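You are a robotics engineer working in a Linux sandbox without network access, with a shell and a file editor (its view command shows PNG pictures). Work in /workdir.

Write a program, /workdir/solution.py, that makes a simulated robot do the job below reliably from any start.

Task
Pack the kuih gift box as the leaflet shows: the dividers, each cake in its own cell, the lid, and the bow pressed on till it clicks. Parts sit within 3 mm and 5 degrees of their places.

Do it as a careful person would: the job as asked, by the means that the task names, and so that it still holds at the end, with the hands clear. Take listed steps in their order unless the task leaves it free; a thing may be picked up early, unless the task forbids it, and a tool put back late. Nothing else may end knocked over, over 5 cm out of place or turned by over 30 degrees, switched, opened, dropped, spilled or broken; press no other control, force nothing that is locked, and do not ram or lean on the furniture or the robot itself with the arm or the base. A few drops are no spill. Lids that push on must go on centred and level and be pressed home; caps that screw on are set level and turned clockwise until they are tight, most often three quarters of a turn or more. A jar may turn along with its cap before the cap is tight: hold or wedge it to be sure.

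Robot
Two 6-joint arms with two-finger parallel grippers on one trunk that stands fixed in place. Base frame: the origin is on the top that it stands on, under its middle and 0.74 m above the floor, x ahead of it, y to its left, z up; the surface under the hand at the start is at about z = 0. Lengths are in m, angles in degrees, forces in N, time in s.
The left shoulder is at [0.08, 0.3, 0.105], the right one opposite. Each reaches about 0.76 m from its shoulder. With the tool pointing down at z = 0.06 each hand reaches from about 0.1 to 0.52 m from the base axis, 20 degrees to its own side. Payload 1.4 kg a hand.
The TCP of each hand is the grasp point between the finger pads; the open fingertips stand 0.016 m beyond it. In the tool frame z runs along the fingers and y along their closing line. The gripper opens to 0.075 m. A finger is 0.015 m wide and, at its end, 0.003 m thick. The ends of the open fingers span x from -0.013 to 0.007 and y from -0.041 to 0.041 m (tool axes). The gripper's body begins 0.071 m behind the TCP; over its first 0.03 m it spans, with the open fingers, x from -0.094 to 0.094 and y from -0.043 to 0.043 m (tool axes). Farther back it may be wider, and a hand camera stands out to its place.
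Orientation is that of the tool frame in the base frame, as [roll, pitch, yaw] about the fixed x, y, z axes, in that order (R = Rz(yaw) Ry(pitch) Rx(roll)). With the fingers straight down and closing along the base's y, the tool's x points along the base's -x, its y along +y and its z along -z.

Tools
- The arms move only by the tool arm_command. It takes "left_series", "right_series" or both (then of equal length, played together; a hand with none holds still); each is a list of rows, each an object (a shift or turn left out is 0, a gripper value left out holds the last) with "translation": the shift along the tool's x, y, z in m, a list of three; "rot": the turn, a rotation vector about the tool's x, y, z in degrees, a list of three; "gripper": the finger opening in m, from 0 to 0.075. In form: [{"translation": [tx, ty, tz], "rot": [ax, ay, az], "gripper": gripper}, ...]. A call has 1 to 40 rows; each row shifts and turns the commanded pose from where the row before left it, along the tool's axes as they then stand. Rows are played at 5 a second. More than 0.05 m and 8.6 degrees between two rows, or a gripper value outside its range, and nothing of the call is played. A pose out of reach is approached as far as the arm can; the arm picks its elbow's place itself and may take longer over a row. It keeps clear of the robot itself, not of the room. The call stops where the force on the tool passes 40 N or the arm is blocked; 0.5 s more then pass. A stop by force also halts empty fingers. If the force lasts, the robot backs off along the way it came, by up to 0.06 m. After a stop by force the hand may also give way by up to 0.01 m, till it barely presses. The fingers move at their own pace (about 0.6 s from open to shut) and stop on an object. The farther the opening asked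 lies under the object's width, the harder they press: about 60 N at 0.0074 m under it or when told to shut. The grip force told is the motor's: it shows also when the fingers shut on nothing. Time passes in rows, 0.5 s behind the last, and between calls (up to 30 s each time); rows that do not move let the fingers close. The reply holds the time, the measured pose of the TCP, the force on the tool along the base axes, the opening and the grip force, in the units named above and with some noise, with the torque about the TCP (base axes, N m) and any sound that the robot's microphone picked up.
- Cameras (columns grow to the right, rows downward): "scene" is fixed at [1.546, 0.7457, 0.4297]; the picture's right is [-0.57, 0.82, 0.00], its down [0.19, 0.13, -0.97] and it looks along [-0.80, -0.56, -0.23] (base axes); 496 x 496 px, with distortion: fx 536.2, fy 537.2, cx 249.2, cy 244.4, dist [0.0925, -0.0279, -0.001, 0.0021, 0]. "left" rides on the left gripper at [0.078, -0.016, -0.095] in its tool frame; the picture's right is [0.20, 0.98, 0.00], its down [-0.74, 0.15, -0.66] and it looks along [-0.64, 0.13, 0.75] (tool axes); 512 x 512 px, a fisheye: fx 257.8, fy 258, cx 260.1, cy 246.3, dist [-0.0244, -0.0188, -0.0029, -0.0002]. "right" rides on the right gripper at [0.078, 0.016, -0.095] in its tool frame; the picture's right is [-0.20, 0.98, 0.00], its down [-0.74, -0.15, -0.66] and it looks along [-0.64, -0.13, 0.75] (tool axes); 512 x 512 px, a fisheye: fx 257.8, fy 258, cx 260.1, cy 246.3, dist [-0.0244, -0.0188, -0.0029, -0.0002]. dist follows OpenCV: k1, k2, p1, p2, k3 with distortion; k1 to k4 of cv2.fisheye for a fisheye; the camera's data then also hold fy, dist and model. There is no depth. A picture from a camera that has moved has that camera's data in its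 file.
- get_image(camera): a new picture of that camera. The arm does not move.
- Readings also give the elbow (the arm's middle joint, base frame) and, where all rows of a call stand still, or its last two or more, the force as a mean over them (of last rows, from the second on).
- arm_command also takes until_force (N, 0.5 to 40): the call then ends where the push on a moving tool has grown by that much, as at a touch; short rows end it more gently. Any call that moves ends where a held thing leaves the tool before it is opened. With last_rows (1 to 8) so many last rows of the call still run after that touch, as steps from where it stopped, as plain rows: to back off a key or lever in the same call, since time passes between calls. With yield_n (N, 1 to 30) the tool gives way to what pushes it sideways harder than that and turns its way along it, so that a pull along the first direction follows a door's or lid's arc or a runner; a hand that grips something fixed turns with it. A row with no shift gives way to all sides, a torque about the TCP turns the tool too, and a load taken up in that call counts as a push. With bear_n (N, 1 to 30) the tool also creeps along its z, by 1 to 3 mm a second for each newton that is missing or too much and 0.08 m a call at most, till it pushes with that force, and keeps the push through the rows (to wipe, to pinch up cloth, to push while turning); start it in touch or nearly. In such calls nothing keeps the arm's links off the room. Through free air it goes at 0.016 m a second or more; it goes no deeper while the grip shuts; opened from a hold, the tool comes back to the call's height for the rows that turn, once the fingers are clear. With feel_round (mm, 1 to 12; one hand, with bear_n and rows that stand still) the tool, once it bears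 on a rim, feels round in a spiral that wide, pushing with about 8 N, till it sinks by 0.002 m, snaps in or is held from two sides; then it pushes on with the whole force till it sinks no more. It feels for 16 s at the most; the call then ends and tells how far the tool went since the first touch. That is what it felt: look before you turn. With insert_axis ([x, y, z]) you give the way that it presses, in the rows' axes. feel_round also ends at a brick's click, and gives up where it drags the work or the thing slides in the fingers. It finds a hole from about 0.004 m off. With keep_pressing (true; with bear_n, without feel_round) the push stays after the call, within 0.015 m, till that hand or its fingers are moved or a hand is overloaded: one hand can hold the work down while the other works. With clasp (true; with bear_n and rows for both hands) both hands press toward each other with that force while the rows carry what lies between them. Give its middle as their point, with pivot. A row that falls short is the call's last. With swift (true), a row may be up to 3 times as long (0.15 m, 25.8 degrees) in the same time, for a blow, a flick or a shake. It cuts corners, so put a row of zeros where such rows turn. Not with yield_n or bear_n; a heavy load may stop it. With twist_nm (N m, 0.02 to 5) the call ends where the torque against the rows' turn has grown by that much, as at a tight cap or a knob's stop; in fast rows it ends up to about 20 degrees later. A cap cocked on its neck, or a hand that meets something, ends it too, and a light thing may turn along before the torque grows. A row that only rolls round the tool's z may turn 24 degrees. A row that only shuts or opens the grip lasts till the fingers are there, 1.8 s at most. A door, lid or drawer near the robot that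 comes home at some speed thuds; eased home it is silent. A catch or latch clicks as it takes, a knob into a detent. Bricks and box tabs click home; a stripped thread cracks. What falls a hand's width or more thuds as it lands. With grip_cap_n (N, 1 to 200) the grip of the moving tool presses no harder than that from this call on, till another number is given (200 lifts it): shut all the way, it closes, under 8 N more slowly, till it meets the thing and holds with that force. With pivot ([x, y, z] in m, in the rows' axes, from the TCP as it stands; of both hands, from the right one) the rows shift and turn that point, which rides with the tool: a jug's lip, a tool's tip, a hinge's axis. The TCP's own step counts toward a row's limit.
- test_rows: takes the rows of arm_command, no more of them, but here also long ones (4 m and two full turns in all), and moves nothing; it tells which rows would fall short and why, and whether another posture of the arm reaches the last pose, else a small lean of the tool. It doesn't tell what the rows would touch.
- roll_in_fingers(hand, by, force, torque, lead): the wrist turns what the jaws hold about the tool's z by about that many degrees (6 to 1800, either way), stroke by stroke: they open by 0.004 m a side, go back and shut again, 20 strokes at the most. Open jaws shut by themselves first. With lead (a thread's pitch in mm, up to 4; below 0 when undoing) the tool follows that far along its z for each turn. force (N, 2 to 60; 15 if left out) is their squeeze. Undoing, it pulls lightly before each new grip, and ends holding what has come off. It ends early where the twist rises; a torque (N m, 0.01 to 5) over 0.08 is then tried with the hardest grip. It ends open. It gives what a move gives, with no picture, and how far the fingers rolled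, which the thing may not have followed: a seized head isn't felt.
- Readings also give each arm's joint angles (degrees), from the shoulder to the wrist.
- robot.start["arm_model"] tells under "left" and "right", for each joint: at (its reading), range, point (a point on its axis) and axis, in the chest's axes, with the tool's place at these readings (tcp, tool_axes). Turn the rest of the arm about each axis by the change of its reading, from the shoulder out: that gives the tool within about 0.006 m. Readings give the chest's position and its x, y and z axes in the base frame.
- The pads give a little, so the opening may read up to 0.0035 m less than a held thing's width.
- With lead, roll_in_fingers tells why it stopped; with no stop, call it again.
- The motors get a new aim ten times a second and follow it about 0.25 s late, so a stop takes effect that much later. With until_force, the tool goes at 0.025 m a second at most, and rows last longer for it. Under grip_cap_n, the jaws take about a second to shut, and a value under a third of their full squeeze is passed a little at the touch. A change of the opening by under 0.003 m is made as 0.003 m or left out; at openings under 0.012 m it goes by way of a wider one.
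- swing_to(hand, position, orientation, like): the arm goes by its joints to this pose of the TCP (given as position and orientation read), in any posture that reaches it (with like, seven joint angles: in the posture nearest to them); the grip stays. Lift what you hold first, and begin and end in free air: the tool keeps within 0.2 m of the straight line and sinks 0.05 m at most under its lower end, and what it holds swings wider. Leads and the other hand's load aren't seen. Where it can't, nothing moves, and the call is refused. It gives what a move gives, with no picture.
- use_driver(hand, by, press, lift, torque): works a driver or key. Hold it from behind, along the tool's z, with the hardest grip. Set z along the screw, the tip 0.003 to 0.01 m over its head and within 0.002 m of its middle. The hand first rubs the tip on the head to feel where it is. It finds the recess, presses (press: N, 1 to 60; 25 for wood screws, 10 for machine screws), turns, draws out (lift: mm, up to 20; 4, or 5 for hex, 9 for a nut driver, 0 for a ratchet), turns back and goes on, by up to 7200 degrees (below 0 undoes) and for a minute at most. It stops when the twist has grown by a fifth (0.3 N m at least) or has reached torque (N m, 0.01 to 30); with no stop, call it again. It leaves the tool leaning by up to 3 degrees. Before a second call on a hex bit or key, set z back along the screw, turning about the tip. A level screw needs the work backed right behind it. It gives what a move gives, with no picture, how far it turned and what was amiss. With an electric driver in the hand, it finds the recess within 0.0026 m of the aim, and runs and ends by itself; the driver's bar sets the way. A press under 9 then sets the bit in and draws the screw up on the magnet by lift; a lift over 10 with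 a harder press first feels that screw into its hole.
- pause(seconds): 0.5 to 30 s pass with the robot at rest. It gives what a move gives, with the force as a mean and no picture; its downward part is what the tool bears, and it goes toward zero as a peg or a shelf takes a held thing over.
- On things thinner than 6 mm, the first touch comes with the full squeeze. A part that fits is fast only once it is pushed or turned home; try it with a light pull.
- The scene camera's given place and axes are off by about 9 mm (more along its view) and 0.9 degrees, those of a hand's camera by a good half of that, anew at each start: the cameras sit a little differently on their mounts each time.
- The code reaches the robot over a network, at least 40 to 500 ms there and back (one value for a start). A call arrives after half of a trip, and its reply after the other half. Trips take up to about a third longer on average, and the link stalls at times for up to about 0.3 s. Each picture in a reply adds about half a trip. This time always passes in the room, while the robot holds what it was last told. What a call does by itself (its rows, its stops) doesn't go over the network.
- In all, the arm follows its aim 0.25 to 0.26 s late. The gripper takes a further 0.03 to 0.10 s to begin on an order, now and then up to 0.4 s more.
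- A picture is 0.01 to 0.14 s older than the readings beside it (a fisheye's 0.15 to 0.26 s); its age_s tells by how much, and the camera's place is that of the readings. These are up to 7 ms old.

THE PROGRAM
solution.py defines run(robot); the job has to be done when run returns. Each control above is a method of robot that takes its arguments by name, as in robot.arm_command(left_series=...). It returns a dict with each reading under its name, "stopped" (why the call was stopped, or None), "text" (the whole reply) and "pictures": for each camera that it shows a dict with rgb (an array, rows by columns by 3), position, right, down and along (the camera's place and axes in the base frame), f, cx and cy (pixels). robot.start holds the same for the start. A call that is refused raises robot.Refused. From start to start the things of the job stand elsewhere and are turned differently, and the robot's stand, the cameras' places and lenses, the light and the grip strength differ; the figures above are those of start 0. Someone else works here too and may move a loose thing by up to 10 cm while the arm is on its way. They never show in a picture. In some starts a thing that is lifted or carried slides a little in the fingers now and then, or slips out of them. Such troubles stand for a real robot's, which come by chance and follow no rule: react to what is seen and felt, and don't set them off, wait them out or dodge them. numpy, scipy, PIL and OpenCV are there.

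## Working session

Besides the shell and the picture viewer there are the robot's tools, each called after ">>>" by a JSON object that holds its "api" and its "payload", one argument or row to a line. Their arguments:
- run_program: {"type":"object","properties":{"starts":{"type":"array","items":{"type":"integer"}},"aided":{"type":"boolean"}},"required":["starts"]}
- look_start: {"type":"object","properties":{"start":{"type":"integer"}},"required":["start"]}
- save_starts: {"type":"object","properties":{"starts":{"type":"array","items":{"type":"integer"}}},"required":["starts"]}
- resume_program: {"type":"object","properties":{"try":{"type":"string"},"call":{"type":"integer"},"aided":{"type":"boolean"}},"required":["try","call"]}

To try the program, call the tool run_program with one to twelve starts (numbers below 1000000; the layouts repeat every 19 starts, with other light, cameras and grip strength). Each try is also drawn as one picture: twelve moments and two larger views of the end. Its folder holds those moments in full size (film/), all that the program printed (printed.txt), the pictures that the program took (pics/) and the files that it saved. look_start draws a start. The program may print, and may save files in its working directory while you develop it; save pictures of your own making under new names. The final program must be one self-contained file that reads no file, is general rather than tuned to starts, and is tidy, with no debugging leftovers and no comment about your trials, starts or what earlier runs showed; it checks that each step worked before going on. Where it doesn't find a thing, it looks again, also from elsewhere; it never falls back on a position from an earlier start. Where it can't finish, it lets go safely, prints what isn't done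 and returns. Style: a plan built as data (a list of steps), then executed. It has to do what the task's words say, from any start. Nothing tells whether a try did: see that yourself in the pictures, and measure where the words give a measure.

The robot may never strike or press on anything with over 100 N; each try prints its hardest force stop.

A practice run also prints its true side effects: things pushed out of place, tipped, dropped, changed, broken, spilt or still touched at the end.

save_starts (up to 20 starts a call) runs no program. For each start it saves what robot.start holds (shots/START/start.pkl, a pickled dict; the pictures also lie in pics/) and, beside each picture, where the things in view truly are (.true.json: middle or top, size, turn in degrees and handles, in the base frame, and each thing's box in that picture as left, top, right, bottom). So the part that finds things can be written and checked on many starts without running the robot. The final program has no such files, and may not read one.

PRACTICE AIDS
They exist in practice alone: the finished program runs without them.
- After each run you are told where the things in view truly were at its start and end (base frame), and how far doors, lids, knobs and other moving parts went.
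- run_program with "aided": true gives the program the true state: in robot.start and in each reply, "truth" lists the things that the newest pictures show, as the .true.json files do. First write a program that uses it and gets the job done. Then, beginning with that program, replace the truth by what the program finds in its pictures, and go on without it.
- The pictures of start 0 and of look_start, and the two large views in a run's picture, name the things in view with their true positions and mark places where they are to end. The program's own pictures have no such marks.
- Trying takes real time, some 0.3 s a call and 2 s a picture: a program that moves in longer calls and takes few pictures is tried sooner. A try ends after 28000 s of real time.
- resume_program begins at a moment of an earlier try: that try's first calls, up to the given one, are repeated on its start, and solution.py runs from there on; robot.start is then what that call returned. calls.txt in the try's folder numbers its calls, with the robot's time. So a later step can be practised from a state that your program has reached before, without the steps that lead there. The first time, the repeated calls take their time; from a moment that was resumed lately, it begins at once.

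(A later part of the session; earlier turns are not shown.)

```bash
cd /workdir/dev; wc -l src/*.py; cat src/i_ways.py
```

```text
   196 src/a_geometry.py
   175 src/b_things.py
   278 src/c_seeing.py
   159 src/d_belief.py
    96 src/e_eye.py
   140 src/f_arm.py
   191 src/g_world.py
   153 src/h_moves.py
   271 src/i_ways.py
   338 src/j_work.py
    44 src/k_plan.py
  2041 total
# ---------------------------------------------------------------- choosing grips

def pinch(x, low, tilt):
    """The tool in a thing's axes, its pads at x and its lowest point at low (mm), tilted by so many degrees."""
    rise = 9 * np.sin(abs(tilt) * DEG) + 8 * np.cos(tilt * DEG)
    return shift(x * MM, 0, (low + rise) * MM) @ leaning(tilt) @ shift(2 * MM, 0, -6 * MM)


def fingertip(tilt, roll=0):
    """The tool, tilted by so many degrees, with a fingertip at the origin: shut, or splayed and rolled onto its side."""
    if roll:
        return leaning(tilt) @ about(2, roll * np.pi / 2) @ shift(-3 * MM, roll * (SPLAY / 2 + 2.7 * MM), -14 * MM)
    return leaning(tilt) @ shift(-np.minimum(3 + np.asarray(tilt) / 3, 6.5) * MM, 0, -14.5 * MM)


@contextlib.contextmanager
def supposing(thing, pose):
    """Lets a thing on the table stand elsewhere for the length of a thought."""
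    local, thing.local = thing.local, pose
    try:
        yield
    finally:
        thing.local = local


class Hold:
    """The ways to grip a kind of thing: variants (tool pose, cost), each in all turns of the thing's symmetry.

    The fingers open by spare beyond its width, and never shut farther on a soft thing than it gives (mm).
    """

    def __init__(self, turns, variants, width, spare, force, give=None):
        poses, costs = zip(*variants)
        self.turns = about(2, np.arange(turns) * 2 * np.pi / turns)[:, None]
        self.grasps = self.turns @ np.array(poses)
        self.costs, self.width, self.spare, self.force = np.array(costs), width * MM, spare * MM, force
        self.shut = (width - give) * MM if give else 0


def upright(low, tilts, cost=0):
    return [(pinch(0, low, tilt), cost + ((tilt - 12) / 30) ** 2) for tilt in tilts]


CAKE_TILTS = (-8, 2, 12, 20, 28, 35, 42)
DIVIDER = Hold(2, [(pinch(x, 12.5, tilt), (tilt / 50) ** 4 + max(-x - 50 + tilt / 3, 0) ** 2 / 1500)
                   for x in (-77, -70, -62, -54, -46, -8) for tilt in (0, 10, 20, 28, 35, 41, 46, 50, 53, 55)], 3, 14, 200)
HOLDS = {
    'yellow divider': DIVIDER,
    'white divider': DIVIDER,
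    **{tint + ' cake': Hold(4, upright(6, CAKE_TILTS) + upright(13, CAKE_TILTS, 1.5), 32, 18.4, 2, 7.7)
       for tint in ('pink', 'yellow', 'blue', 'green')},
    'red cake': Hold(24, upright(4.5, CAKE_TILTS), 33.7, 19, 2, 7.7),
    'lid': Hold(4, [(about(2, turn * DEG) @ pose, cost) for turn in range(0, 90, 15)
                    for pose, cost in upright(19.5, (0, 10, 18, 25, 32, 38, 44))], 15.6, 22, 200),
    'bow': Hold(24, upright(13, CAKE_TILTS), 45, 17, 2, 13.5),
    'box': Hold(4, [(shift(0, 91.5 * MM) @ about(2, turn) @ pinch(x, 23, tilt), (tilt / 45) ** 2 + abs(x) / 150)
                    for turn in (0, np.pi) for x in (-59, 0, 59) for tilt in (0, 12, 24, 36, 46)], 3, 18, 30),
}
PICK_LIFTS = ((0, 0), (.012, .003), (.028, .028))       # up and back along the tool: at the thing, above it, hovering
PUT_LIFTS = ((0, 0), (.05, 0))
SPLAY = 50 * MM
# Where a fingertip may bear on a flat thing to slide it, and half the sides of its footprint (mm).
BEARINGS = dict(lid=square(80, 16, 2), rack=brick((-69, 69), (-60, -32, 0, 32), [6]))
FOOTPRINTS = dict(box=(97, 97), lid=(97, 97), rack=(90, 63))


@dataclass
class Way:
    """One way to do a step: the arm, the thing, the tool in the thing's axes and the thing's place in the box."""
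    cost: float
    arm: Arm
    thing: Thing
    grasp: np.ndarray
    place: np.ndarray


@dataclass
class Haul:
    """One way to slide a flat thing under a fingertip: the fingers' opening, the thing's poses and the tool's."""
    cost: float
    arm: Arm
    thing: Thing
    opening: float
    path: np.ndarray
    poses: np.ndarray

    def sweep(self):
        """Balls that fill the room that it takes."""
        hand = self.arm.balls(self.arm.joints_for(np.r_[self.poses, raised(self.poses, *PICK_LIFTS[-1])]), self.opening)
        return np.concatenate([*hand, *carry(self.path, self.thing.bulk.balls)])


class Planner(Mover):
    """Weighs the grips by reach and by room."""

    def __init__(self, robot):
        super().__init__(robot)
        self.packed, self.clicked, self.setbacks = {}, False, 0

    def gape(self, thing):
        """How far the fingers open to take a thing; in a cell there is less room."""
        hold = HOLDS[thing.kind]
        return hold.width + hold.spare / (2 if thing.family == 'cake' and self.level(thing.kind, thing.pose) == FLOOR else 1)

    def efforts(self, arm, poses, lifts, opening=None, but=()):
        """The cost of having the tool at each pose and above it; room counts if an opening is given."""
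        q = arm.joints_for(np.array([raised(poses, *lift) for lift in lifts]))
        cost = arm.strain(q).max(0)
        able = np.isfinite(cost)
        if opening is not None and able.any():
            room = self.room(arm, q[:, able], opening, but, alone=True).min(0)
            cost[able] += np.where(room > MM, 3 * MM / np.maximum(room, MM), np.inf)
        return cost

    def grasps(self, thing):
        """The tool's possible poses in a thing's axes, by turn and variant; a held thing has but one variant."""
        hold = HOLDS[thing.kind]
        return hold.turns @ inv(thing.local) if self.holder(thing) else hold.grasps

    def picks(self, arm, thing, but=()):
        hold = HOLDS[thing.kind]
        if self.holder(thing):
            return np.where((np.arange(len(hold.turns))[:, None] == 0) & (arm.held is thing), 0, np.inf)
        under = [self.rack] * ('divider' in thing.kind) + [self.tray] * ('cake' in thing.kind)
        return hold.costs + self.efforts(arm, thing.pose @ hold.grasps, PICK_LIFTS, self.gape(thing), (thing, *under, *but))

    def puts(self, arm, step, boxes, but=None):
        places = boxes @ raised(step.place, .008 * ('divider' in step.kind))
        poses = places[..., None, None, :, :] @ self.grasps(self.spares(step)[0])
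        return self.efforts(arm, poses, PUT_LIFTS, but and HOLDS[step.kind].width + 5 * MM, but)

    def spares(self, step):
        """The parts that may serve for a step: the one that it has begun with, or else those not yet packed."""
        if step in self.packed:
            return [self.packed[step]]
        return [thing for thing in self.found(*self.packed.values()) if thing.kind == step.kind]

    def way(self, step, things=None):
        """The best way to do a step with the box where it stands, or None."""
        best, grasps = None, self.grasps(self.spares(step)[0])
        for arm, thing in itertools.product(self.arms, things or self.spares(step)):
            picks = self.picks(arm, thing)
            if np.isfinite(picks).any():
                puts = self.puts(arm, step, self.box.pose, (thing,))
                costs = picks.min(0) + puts.min(0) + .3 * norm(arm.pose[:3, 3] - thing.pose[:3, 3])
                k = (costs + self.dice.random(len(costs)) * max(self.setbacks - 1, 0)).argmin()
                if costs[k] < (best.cost if best else np.inf):
                    grasp = grasps[picks[:, k].argmin(), k]
                    best = Way(costs[k], arm, thing, grasp, step.place @ grasps[puts[:, k].argmin(), k] @ inv(grasp))
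        return best

    def contents(self):
        return [thing for thing in self.found() if thing.parent is self.box]

    def footing(self, plan, thing, poses):
        """The least room round a flat thing at each pose."""
        points = np.array(brick(*np.linspace(-1, 1, 13) * np.c_[list(FOOTPRINTS[thing.kind])], [0]))
        return View.sample(plan, self.cells(apply(poses, points * MM))).min(-1)

    def slide(self, thing, goal, plan):
        """A way for a flat thing over the table to a goal, as a stack of poses, or None."""
        start, parts = thing.pose, np.linspace(0, 1, 13)
        corners = [goal, frame(goal[:3, 3], start[:3, :3]), frame(start[:3, 3], goal[:3, :3])]
        for corner in corners:
            poses = np.r_[between(start, corner, parts), between(corner, goal, parts[1:])]
            room = self.footing(plan, thing, poses)
            if (room >= np.minimum(room[0] - 2 * MM, .008)).all():
                return poses

    def drag(self, poses):
        """The best arm and grip on the box's wall to lead it through these poses, or None."""
        hold, choices = HOLDS['box'], []
        grasps, inside = hold.grasps.reshape(-1, 4, 4), self.contents()
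        for arm in (arm for arm in self.arms if arm.held is None):
            cost = self.picks(arm, self.box).ravel() + arm.strain(arm.joints_for(poses[:, None] @ grasps)).max(0)
            choices += [(cost[k], arm, grasps[k]) for k in np.argsort(cost)[:8] if np.isfinite(cost[k])]
        for _, arm, grasp in sorted(choices, key=lambda choice: choice[0]):
            q = arm.joints_for(np.r_[poses @ grasp, [raised(poses[-1] @ grasp, *PICK_LIFTS[-1])]])
            if np.isfinite(arm.strain(q)).all() and self.room(arm, q, .02, (self.box, *inside), alone=True).min() > 6 * MM:
                return arm, grasp

    def beyond(self, points, reach):
        """How far past a reach the worst pair of points lies; of each pair the one nearer to an arm counts."""
        gaps = np.min([norm((points - arm.chain.base)[..., :2]) for arm in self.arms], 0)
        return np.maximum(gaps.reshape(*gaps.shape[:-1], -1, 2).min(-1).max(-1) - reach, 0)

    def haul(self, thing, lack, *but):
        """The best stroke to slide a flat thing to where it lacks least, or None; things in but are no obstacle."""
        plan, here, best = self.floor_plan(thing, *but), thing.pose, None
        turns, lengths = np.array([0, -15, 15, 180, 165, 195]), np.arange(0, .2, .01)
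        tilts, yaws = np.arange(30, 73, 6), np.arange(-30, 31, 10)[:, None]
        for spot in apply(here, np.array(BEARINGS[thing.kind]) * MM):
            pulls = about(2, turns * DEG)[:, :3, :3] @ unit((spot - here[:3, 3]) * [1, 1, 0])
            paths = frame(pulls[:, None] * lengths[:, None]) @ here
            room = np.minimum.accumulate(self.footing(plan, thing, paths), 1)
            costs = np.where(room >= min(room[0, 0] - 2 * MM, .012), lack(paths) + .05 * lengths, np.inf)
            costs += .003 * (turns[:, None] % 180 != 0)
            turn, far = np.unravel_index(costs.argmin(), costs.shape)
            path = paths[turn, :far + 1]
            for arm, roll in itertools.product(self.arms, (-1, 0, 1)) if far > 1 else ():
                heading, opening = np.arctan2(*(spot - arm.chain.base)[1::-1]), SPLAY * abs(roll)
                hands = (frame(spot) @ about(2, heading + yaws * DEG) @ fingertip(tilts, roll)).reshape(-1, 4, 4)
                poses = (path @ inv(here))[:, None] @ hands
                efforts = self.efforts(arm, poses[[0, far // 2, far]], PICK_LIFTS, opening, (thing, *but)).max(0)
                efforts += np.resize(tilts, len(hands)) / 300
                cost = costs[turn, far] + .01 * efforts.min()
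                if efforts.min() < 1.8 and cost < (best.cost if best else lack(here)):
                    best = Haul(cost, arm, thing, opening, path, poses[:, efforts.argmin()])
        return best

    def poke(self, point):
        """The best arm and tool pose to press on a point from above."""
        tilts, choices = np.arange(0, 50, 5), []
        for arm in self.arms:
            poses = frame(point) @ about(2, np.arctan2(*(point - arm.chain.base)[1::-1])) @ fingertip(tilts)
            costs = self.efforts(arm, poses, ((-.01, 0), (.04, 0))) + tilts / 30 + norm(arm.pose[:3, 3] - point)
            choices.append((costs.min(), arm, poses[costs.argmin()]))
        return min(choices, key=lambda choice: choice[0])[1:]

    def ease(self, steps):
        """What these steps cost on average with the box where it stands; it weighs most that the first can be done."""
        costs = [[way.cost if way else 20 for way in (self.way(step, [thing]) for thing in self.spares(step))] for step in steps]
        return np.mean([np.mean(each) for each in costs]) + 40 * (min(costs[0]) >= 20)

    def guess_ease(self, steps, poses):
        """The same for the box at each of many poses, going by the reach alone."""
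        total = np.zeros(len(poses))
        for step in steps:
            costs = np.full((len(self.spares(step)), len(poses)), 20.)
            for arm in self.arms:
                picks = np.array([self.picks(arm, thing, (self.box,)).min(0) for thing in self.spares(step)])
                if np.isfinite(picks).any():
                    costs = np.minimum(costs, (picks[:, None] + self.puts(arm, step, poses).min(1)).min(-1))
            total += costs.mean(0) / len(steps)
        return total

    def stand(self, steps, haul=None):
        """A better stand for the box, clear of a haul, with its way there and the grip for it; None if it may stay."""
        box, here, inside = self.box, self.box.local, self.contents()
        now = np.inf if haul else self.ease(steps)
        if now < 2:
            return None
        hauled = (haul.thing, haul.path[-1]) if haul else (self.tray, self.tray.local)
        plan, free = self.floor_plan(box), self.floor_plan(box, balls=haul.sweep() if haul else ())
        spots = GRID[::4, ::4][free[::4, ::4] > .1]
        spots = spots[norm(spots - here[:2, 3]) < .4]
        poses = flat(*spots.T, yaw_of(here) + np.arange(-90, 90, 15)[:, None] * DEG).reshape(-1, 4, 4)
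        poses = poses[self.footing(free, box, poses) > .012]
        turned = abs(wrap(yaw_of(poses) - yaw_of(here), 2 * np.pi if inside else np.pi / 2))
        fuss = .5 + norm(poses[:, :2, 3] - here[:2, 3]) + .15 * turned
        with supposing(*hauled):
            rough = fuss + self.guess_ease(steps, poses)
        best, tried = None, 0
        for k in np.argsort(rough):
            if tried > (12 if best else 80):
                break
            if not rough[k] < now - .1:
                continue
            relabel = 0 if inside else np.round((yaw_of(poses[k]) - yaw_of(here)) / (np.pi / 2)) * np.pi / 2
            goal = poses[k] @ about(2, -relabel)
            path = self.slide(box, goal, plan)
            if path is None:
                continue
            tried += 1
            rough[(norm(poses[:, :2, 3] - goal[:2, 3]) < .03) & (abs(wrap(yaw_of(poses) - yaw_of(poses[k]))) < .3)] = np.inf
            with supposing(*hauled), supposing(box, poses[k]):
                cost = self.ease(steps) + fuss[k]
            grip = cost < now and self.drag(path)
            if grip:
                now, best = cost, (path, *grip, relabel)
        return best
```

```bash
cd /workdir/dev; cat src/j_work.py src/k_plan.py
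```

```text
# ---------------------------------------------------------------- the work

TRIES = 7
RUN_UP = 6.1 * MM       # gentle fingers shut 3 mm at a time: from this far off they come to rest 3 mm into a soft thing
SET_DOWN = spread(1.5, 1.5, 1.5, 1, 1, 2)       # how far a thing may move as the fingers shut on it or let it go
ON_TABLE = spread(2, 2, .3, .1, .1, 1.5)


class Packer(Planner):
    """Does the steps of the plan, and checks each."""

    def confirm(self, arm, *things):
        """Makes sure by a picture that these things are there, and about where they were thought to be."""
        expected = [thing.pose for thing in things]
        self.look(arm, *things)
        for thing, pose in zip(things, expected):
            if thing.missed or thing.seen < self.looks - 1:
                raise Setback(f'the {thing.kind} is not seen', thing)
            if thing.parent is not arm.tool and self.astray(thing, pose, .012, 10 * DEG):
                raise Setback(f'the {thing.kind} is not where it was')

    @staticmethod
    def astray(thing, pose, *limits):
        """Whether a thing is farther from a pose than a distance or an angle, in all turns of its symmetry."""
        turns = len(HOLDS[thing.kind].turns)
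        spin = yaw_of(inv(pose) @ thing.pose)
        return (apart(pose @ about(2, spin - wrap(spin, 2 * np.pi / turns) * (turns < 8)), thing.pose) > limits).any()

    def shift_tool(self, arm, *goals, stride=.01):
        if arm.line(*goals, stride=stride):
            raise Setback('the hand was stopped')

    def lower(self, arm, *goals, within=6 * MM, stride=.004):
        """Lowers a held part slowly, and makes sure that it has not come to rest on something."""
        self.shift_tool(arm, *goals, stride=stride)
        if (arm.pose - goals[-1])[2, 3] > within:
            raise Setback(f'the {arm.held.kind} is caught on its way down')

    def back_off(self, arm):
        """Lifts the tool clear: straight up, or backward too where the reach runs out."""
        upward = raised(arm.pose, .05)
        if arm.strain(arm.joints_for(upward)) < .6:
            self.shift_tool(arm, upward)
        else:
            self.shift_tool(arm, *[raised(arm.pose, *lift) for lift in PICK_LIFTS[1:]], stride=.008)

    @staticmethod
    def grips(arm, hold):
        """Whether the shut fingers have a thing of the right width between them."""
        if hold.shut:
            return arm.opening < hold.width + 4 * MM and (arm.opening > hold.shut + MM or arm.squeeze > 2)
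        return .35 * hold.width < arm.opening < hold.width + 4 * MM and arm.squeeze > 5

    def seize(self, arm, thing, grasp):
        """Brings the open fingers round a thing, looking on the way, and shuts them."""
        hold, gape = HOLDS[thing.kind], self.gape(thing)
        self.go(self.use(arm), arm.joints_for(raised(thing.pose @ grasp, *PICK_LIFTS[-1])), grip=gape)
        self.confirm(arm, thing)
        self.shift_tool(arm, raised(thing.pose @ grasp, *PICK_LIFTS[1]))
        self.confirm(arm, thing)
        arm.settle(thing.pose @ grasp, MM * (1 + arm.strain(arm.q)))
        if hold.shut:
            arm.grip(hold.width + RUN_UP)
        arm.grip(hold.shut, hold.force)
        if not self.grips(arm, hold):
            arm.grip(gape)
            raise Setback(f'the grip on the {thing.kind} is amiss', thing)
        arm.held, thing.home = thing, arm.pose
        squared = untwist(inv(arm.pose) @ thing.pose @ grasp) * [1, 0, 1, 0, 1, 0]
        thing.put(arm.tool, arm.pose @ twist(squared) @ inv(grasp), np.zeros(6))
        self.belief.loosen(thing, .6 * thing.play())

    def release(self, arm, parent, spare=8 * MM):
        thing, arm.held = arm.held, None
        thing.put(parent, thing.pose, SET_DOWN)
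        arm.grip(HOLDS[thing.kind].width + spare)

    def lay_flat(self, thing, doubt, parent=None):
        pose = thing.pose
        thing.put(parent, flat(*pose[:2, 3], yaw_of(pose), self.level(thing.kind, pose)), doubt)

    def stage(self, steps, haul=None):
        """Slides the box by its wall to where these steps are in good reach, and out of the way of a haul."""
        stand = self.stand(steps, haul)
        if stand:
            path, arm, grasp, relabel = stand
            if (apart(path[0], path[-1]) > (.02, 2 * DEG)).any():
                self.seize(arm, self.box, grasp)
                self.shift_tool(arm, *raised(path[1:] @ grasp, 1.5 * MM), path[-1] @ grasp, stride=.012)
                self.release(arm, None, 14 * MM)
                self.lay_flat(self.box, ON_TABLE)
                self.back_off(arm)
                self.confirm(arm, self.box)
            self.box.relabel(relabel)

    def stroke(self, haul):
        """Slides a flat thing along with a fingertip that bears lightly on it."""
        arm, thing = self.use(haul.arm), haul.thing
        grasp, moves = inv(haul.path[0]) @ haul.poses[0], haul.path @ inv(haul.path[0])
        self.go(arm, arm.joints_for(raised(thing.pose @ grasp, *PICK_LIFTS[-1])), grip=haul.opening)
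        self.confirm(arm, thing)
        self.shift_tool(arm, raised(thing.pose @ grasp, *PICK_LIFTS[1]))
        self.confirm(arm, thing)
        start = thing.pose
        arm.settle(raised(start @ grasp, 6 * MM), MM)
        self.shift_tool(arm, raised(start @ grasp, -10 * MM), stride=.004)
        if abs(arm.pose - start @ grasp)[2, 3] > 4.5 * MM:
            raise Setback(f'the fingertip has missed the {thing.kind}', thing)
        thing.home = start if thing.home is None else thing.home
        touch = arm.pose
        stopped = arm.line(*raised(moves @ start @ grasp, -10 * MM)[1:], stride=.007)
        thing.put(None, frame((arm.pose - touch)[:3, 3] * [1, 1, 0]) @ start, ROUGH / 2)
        if stopped:
            raise Setback('the hand was stopped', thing)
        self.back_off(arm)
        self.inspect(thing)

    def draw(self, thing, lack, steps):
        """Slides a flat thing, stroke by stroke, till it lacks next to nothing; the box makes way if need be."""
        for _ in range(4):
            if lack(thing.pose) < .02:
                return
            haul, unhindered = self.haul(thing, lack), self.haul(thing, lack, self.box)
            if unhindered and unhindered.cost < (haul.cost - .015 if haul else np.inf):
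                self.stage(steps, unhindered)
                haul = self.haul(thing, lack)
            if haul is None:
                return
            self.stroke(haul)

    def draw_rack(self, steps):
        wrists = np.array([(x, y, 0) for _, y in SLOTS for x in (-205, 205)]) * MM
        self.draw(self.rack, lambda poses: self.beyond(apply(poses, wrists), .472), steps)

    def draw_lid(self, steps):
        self.draw(self.lid, lambda poses: self.beyond(apply(poses, np.zeros((2, 3))), .6), steps)

    def return_rack(self, steps):
        def lack(poses):
            return np.maximum(norm((poses - self.rack.home)[..., :3, 3]) - .01, 0)

        if self.rack.home is not None:
            self.draw(self.rack, lack, steps)
            if lack(self.rack.pose) > .035:
                print('The rack could not be put back.')

    def bearing(self, way, offset):
        """The tool pose that has the held part at its place, but for an offset in the place's axes."""
        return self.seat(way.thing, way.place) @ offset @ inv(way.thing.local)

    def seat(self, thing, place):
        """A place in the base frame; the bow's goes by the lid as it truly sits."""
        pose = self.box.pose @ place
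        return frame(apply(self.lid.pose, [(0, 0, STUD_FOOT)])[0], pose[:3, :3]) if thing is self.bow else pose

    def set_cake(self, way):
        arm = way.arm
        self.shift_tool(arm, self.bearing(way, shift(z=.04)))
        self.confirm(arm, way.thing, self.box)
        self.lower(arm, self.bearing(way, shift(z=.038)), self.bearing(way, shift(z=.005)), stride=.008)
        arm.settle(self.bearing(way, shift(z=.003)), .7 * MM)
        arm.line(self.bearing(way, shift(z=-MM)))
        self.release(arm, self.box)
        self.lay_flat(way.thing, ON_TABLE, self.box)

    def slot_divider(self, way):
        """Dips the far end in behind the rim, leads it to the far wall and lowers the near end after it."""
        arm, ahead = way.arm, -np.sign(way.grasp[0, 0])

        def pose(height, along, dip):
            far_end = shift(ahead * LENGTH / 2)
            return self.bearing(way, shift(ahead * along, 0, height - FLOOR) @ far_end @ about(1, ahead * dip * DEG) @ inv(far_end))

        self.shift_tool(arm, pose(.05, -.009, 2), pose(.036, -.009, 4.5))
        for height in (.033, .032):
            self.confirm(arm, way.thing, self.box)
            arm.settle(pose(height, -.009, 4.5), MM, .12)
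        heights = FLOOR + np.arange(0, .011, MM)
        q = arm.joints_for(np.array([pose(height, 0, 0) for height in heights]))
        low = heights[np.argmax(np.r_[self.room(arm, q, .011)[:-1] > MM, True])]
        self.shift_tool(arm, pose(.032, .002, 4.5), stride=.004)
        self.lower(arm, pose(.031, .003, 0), pose(.02, .003, 0))
        self.lower(arm, pose(low - 2 * MM, .002, 0), within=7 * MM)
        self.release(arm, self.box)
        way.thing.put(self.box, self.box.pose @ way.place, IN_SLOTS)

    def press_on(self, way):
        """Lowers the lid or the bow onto its seat, centred and level; the lid is pressed home as it is held."""
        arm, under = way.arm, self.lid if way.thing is self.bow else self.box
        self.shift_tool(arm, self.bearing(way, shift(z=.024)))
        for height in (.019, .018):
            self.confirm(arm, way.thing, under)
            arm.settle(self.bearing(way, shift(z=height)), .7 * MM, way.thing.shape.radius)
        self.shift_tool(arm, self.bearing(way, shift(z=.004)), stride=.004)
        self.clicked = arm.press(15 if way.thing is self.lid else 2) and way.thing is self.bow
        self.release(arm, self.box, 12 * MM)

    def click_bow(self):
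        """Presses on the bow's top with the shut fingertips till it clicks."""
        top = lambda: apply(self.bow.pose, [(0, 0, self.bow.shape.high[2])])[0]
        arm, pose = self.poke(top())
        self.go(self.use(arm), arm.joints_for(raised(pose, .03)))
        arm.grip(0, 20)
        self.confirm(arm, self.bow, self.lid)
        pose = frame(top() - (pose @ [.003, 0, .0145, 0])[:3], pose[:3, :3])
        arm.settle(raised(pose, .005))
        self.shift_tool(arm, pose)
        self.clicked = arm.press(37)
        self.back_off(arm)
        self.look(arm, self.bow, self.lid)

    def sits(self, step, within=2.2 * MM):
        """Whether the step's part is seen at its place; before saying no, looks again from elsewhere."""
        thing = self.packed.get(step)
        if thing is None or thing.parent is not self.box:
            return False
        for again in (False, True):
            if again or thing.seen != self.looks or step.family == 'divider':
                self.inspect(thing)
            if step.family == 'divider':
                ends = apply(inv(self.box.pose @ step.place) @ thing.pose, brick((-.085, .085), [0], [HEIGHT]))
                if (abs(ends[:, 1:] - [0, HEIGHT]) < 3.5 * MM).all():
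                    thing.put(self.box, self.box.pose @ step.place, SNUG)
                    return True
            elif not self.astray(thing, self.seat(thing, step.place), within, 3.5 * DEG):
                return True
        return False

    def choose(self, step, ahead):
        """A way to do a step; the lid or the box is first brought within reach where that is needed."""
        way = self.way(step)
        if step.kind == 'lid' and self.lid.parent is None and not (way and way.cost < 1.5):
            self.draw_lid([step])
            way = self.way(step)
        if way is None:
            self.stage([step] + [later for later in ahead if later.family == step.family])
            way = self.way(step)
        if way is None:
            raise Setback(f'there is no way to take the {step.kind} to its place', *self.spares(step))
        return way

    def bring(self, step, way):
        """Takes a part and brings it to its place."""
        arm, thing = way.arm, way.thing
        if arm.held is None:
            self.seize(arm, thing, way.grasp)
            self.packed[step] = thing
            self.back_off(arm)
            self.confirm(arm, thing)
        self.go(self.use(arm), arm.joints_for(self.bearing(way, shift(z=PUT_LIFTS[-1][0]))))
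        self.confirm(arm, thing, self.lid if thing is self.bow else self.box)
        dict(divider=self.slot_divider, cake=self.set_cake, lid=self.press_on, bow=self.press_on)[step.family](way)
        self.back_off(arm)
        self.look(arm, thing, *[self.box] * (not self.covered(self.box)))

    def pack(self, step, ahead):
        """Does a step, unless it is done, and checks it."""
        within = dict(lid=3.5, bow=3.5).get(step.kind, 2.2) * MM
        if not self.sits(step, within):
            self.bring(step, self.choose(step, ahead))
            if not self.sits(step, within):
                raise Setback(f'the {step.kind} does not sit right')
        if step.kind == 'bow' and not self.clicked:
            self.click_bow()
            if not (self.clicked and self.sits(step, within)):
                raise Setback('the bow has not clicked home')

    def recover(self, doubted):
        """Gets the hands clear after a setback, and looks for what is in doubt."""
        for arm in self.arms:
            thing = arm.held
            if thing:
                arm.send(arm.aim[None].repeat(4, 0))
            if thing is self.box:
                self.release(arm, None, 14 * MM)
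                self.lay_flat(thing, ON_TABLE)
            elif thing and not self.grips(arm, HOLDS[thing.kind]):
                arm.held, doubted = None, {thing, *doubted}
                self.lay_flat(thing, ROUGH)
            if arm.pose[2, 3] < .07:
                self.back_off(arm)
        for thing in doubted:
            arm = self.holder(thing)
            if arm:
                self.park(arm)
                if self.look(arm, thing):
                    continue
                self.put_back(arm)
            self.inspect(thing)

    def put_back(self, arm):
        """Returns a held part to where it was taken from."""
        thing = arm.held
        self.go(self.use(arm), arm.joints_for(raised(thing.home, *PICK_LIFTS[-1])))
        self.shift_tool(arm, *[raised(thing.home, *lift) for lift in PICK_LIFTS[1::-1]], stride=.004)
        self.release(arm, None)
        self.lay_flat(thing, 3 * ON_TABLE)
        self.back_off(arm)

    def persist(self, job, *details):
        """Does a job, and takes it up afresh after a setback."""
        doubted = None
        for self.setbacks in range(TRIES):
            try:
                if doubted is not None:
                    self.recover(doubted)
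                return job(*details)
            except (Setback, self.robot.Refused) as setback:
                print('Setback:', setback)
                doubted = getattr(setback, 'doubted', ())
        raise Setback('too many setbacks')

    def do(self, plan, k):
        step, ahead = plan[k], plan[k + 1:]
        if step.family in ('divider', 'cake') and step.family != plan[k - 1].family:
            alike = [step] + [later for later in ahead if later.family == step.family]
            for chore in [self.draw_rack] if step.family == 'divider' else [self.return_rack, self.draw_lid]:
                self.persist(chore, alike)
            self.persist(self.stage, alike)
        for earlier in plan[:k] * (step.kind == 'lid'):
            if earlier.family == 'cake':
                self.persist(self.pack, earlier, [])
        self.persist(self.pack, step, ahead)

    def let_go(self):
        """Puts back what a hand still holds, and tucks both arms in."""
        for arm in self.arms:
            try:
                self.persist(self.withdraw, arm)
            except Setback:
                print(f'The {arm.side} arm could not be tucked in.')

    def withdraw(self, arm):
        if arm.held:
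            self.put_back(arm)
        if arm.pose[2, 3] < .07:
            self.back_off(arm)
        self.park(arm)
# ---------------------------------------------------------------- the plan

@dataclass(eq=False)
class Step:
    """One part of the leaflet: its picture's number, the kind of part and its place in the box's axes."""
    picture: int
    kind: str
    place: np.ndarray

    @property
    def family(self):
        return self.kind.split()[-1]


def in_cell(picture, tint, column, row):
    return Step(picture, tint + ' cake', shift(column * PITCH, row * PITCH, FLOOR))


PLAN = [
    Step(2, 'yellow divider', flat(0, PITCH / 2, 0, FLOOR)),
    Step(2, 'yellow divider', flat(0, -PITCH / 2, 0, FLOOR)),
    Step(3, 'white divider', flat(PITCH / 2, 0, np.pi / 2, FLOOR)),
    Step(3, 'white divider', flat(-PITCH / 2, 0, np.pi / 2, FLOOR)),
    in_cell(4, 'yellow', 1, 1), in_cell(4, 'pink', 0, 1), in_cell(4, 'blue', -1, 1),
    in_cell(5, 'red', 0, 0), in_cell(5, 'green', 1, 0), in_cell(5, 'green', -1, 0),
    in_cell(6, 'blue', 1, -1), in_cell(6, 'pink', 0, -1), in_cell(6, 'yellow', -1, -1),
    Step(7, 'lid', shift(z=LID_SEAT)),
    Step(8, 'bow', shift(z=LID_SEAT + STUD_FOOT)),
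]


def run(robot):
    packer, left = Packer(robot), list(PLAN)
    try:
        packer.rise()
        packer.persist(packer.survey)
        for k in range(len(PLAN)):
            packer.do(PLAN, k)
            left.pop(0)
    except Setback as setback:
        print(f'Gave up: {setback}. Not done:', ', '.join(f'{step.kind} (picture {step.picture})' for step in left))
    packer.let_go()
    if not left:
        print('The box is packed.')
```

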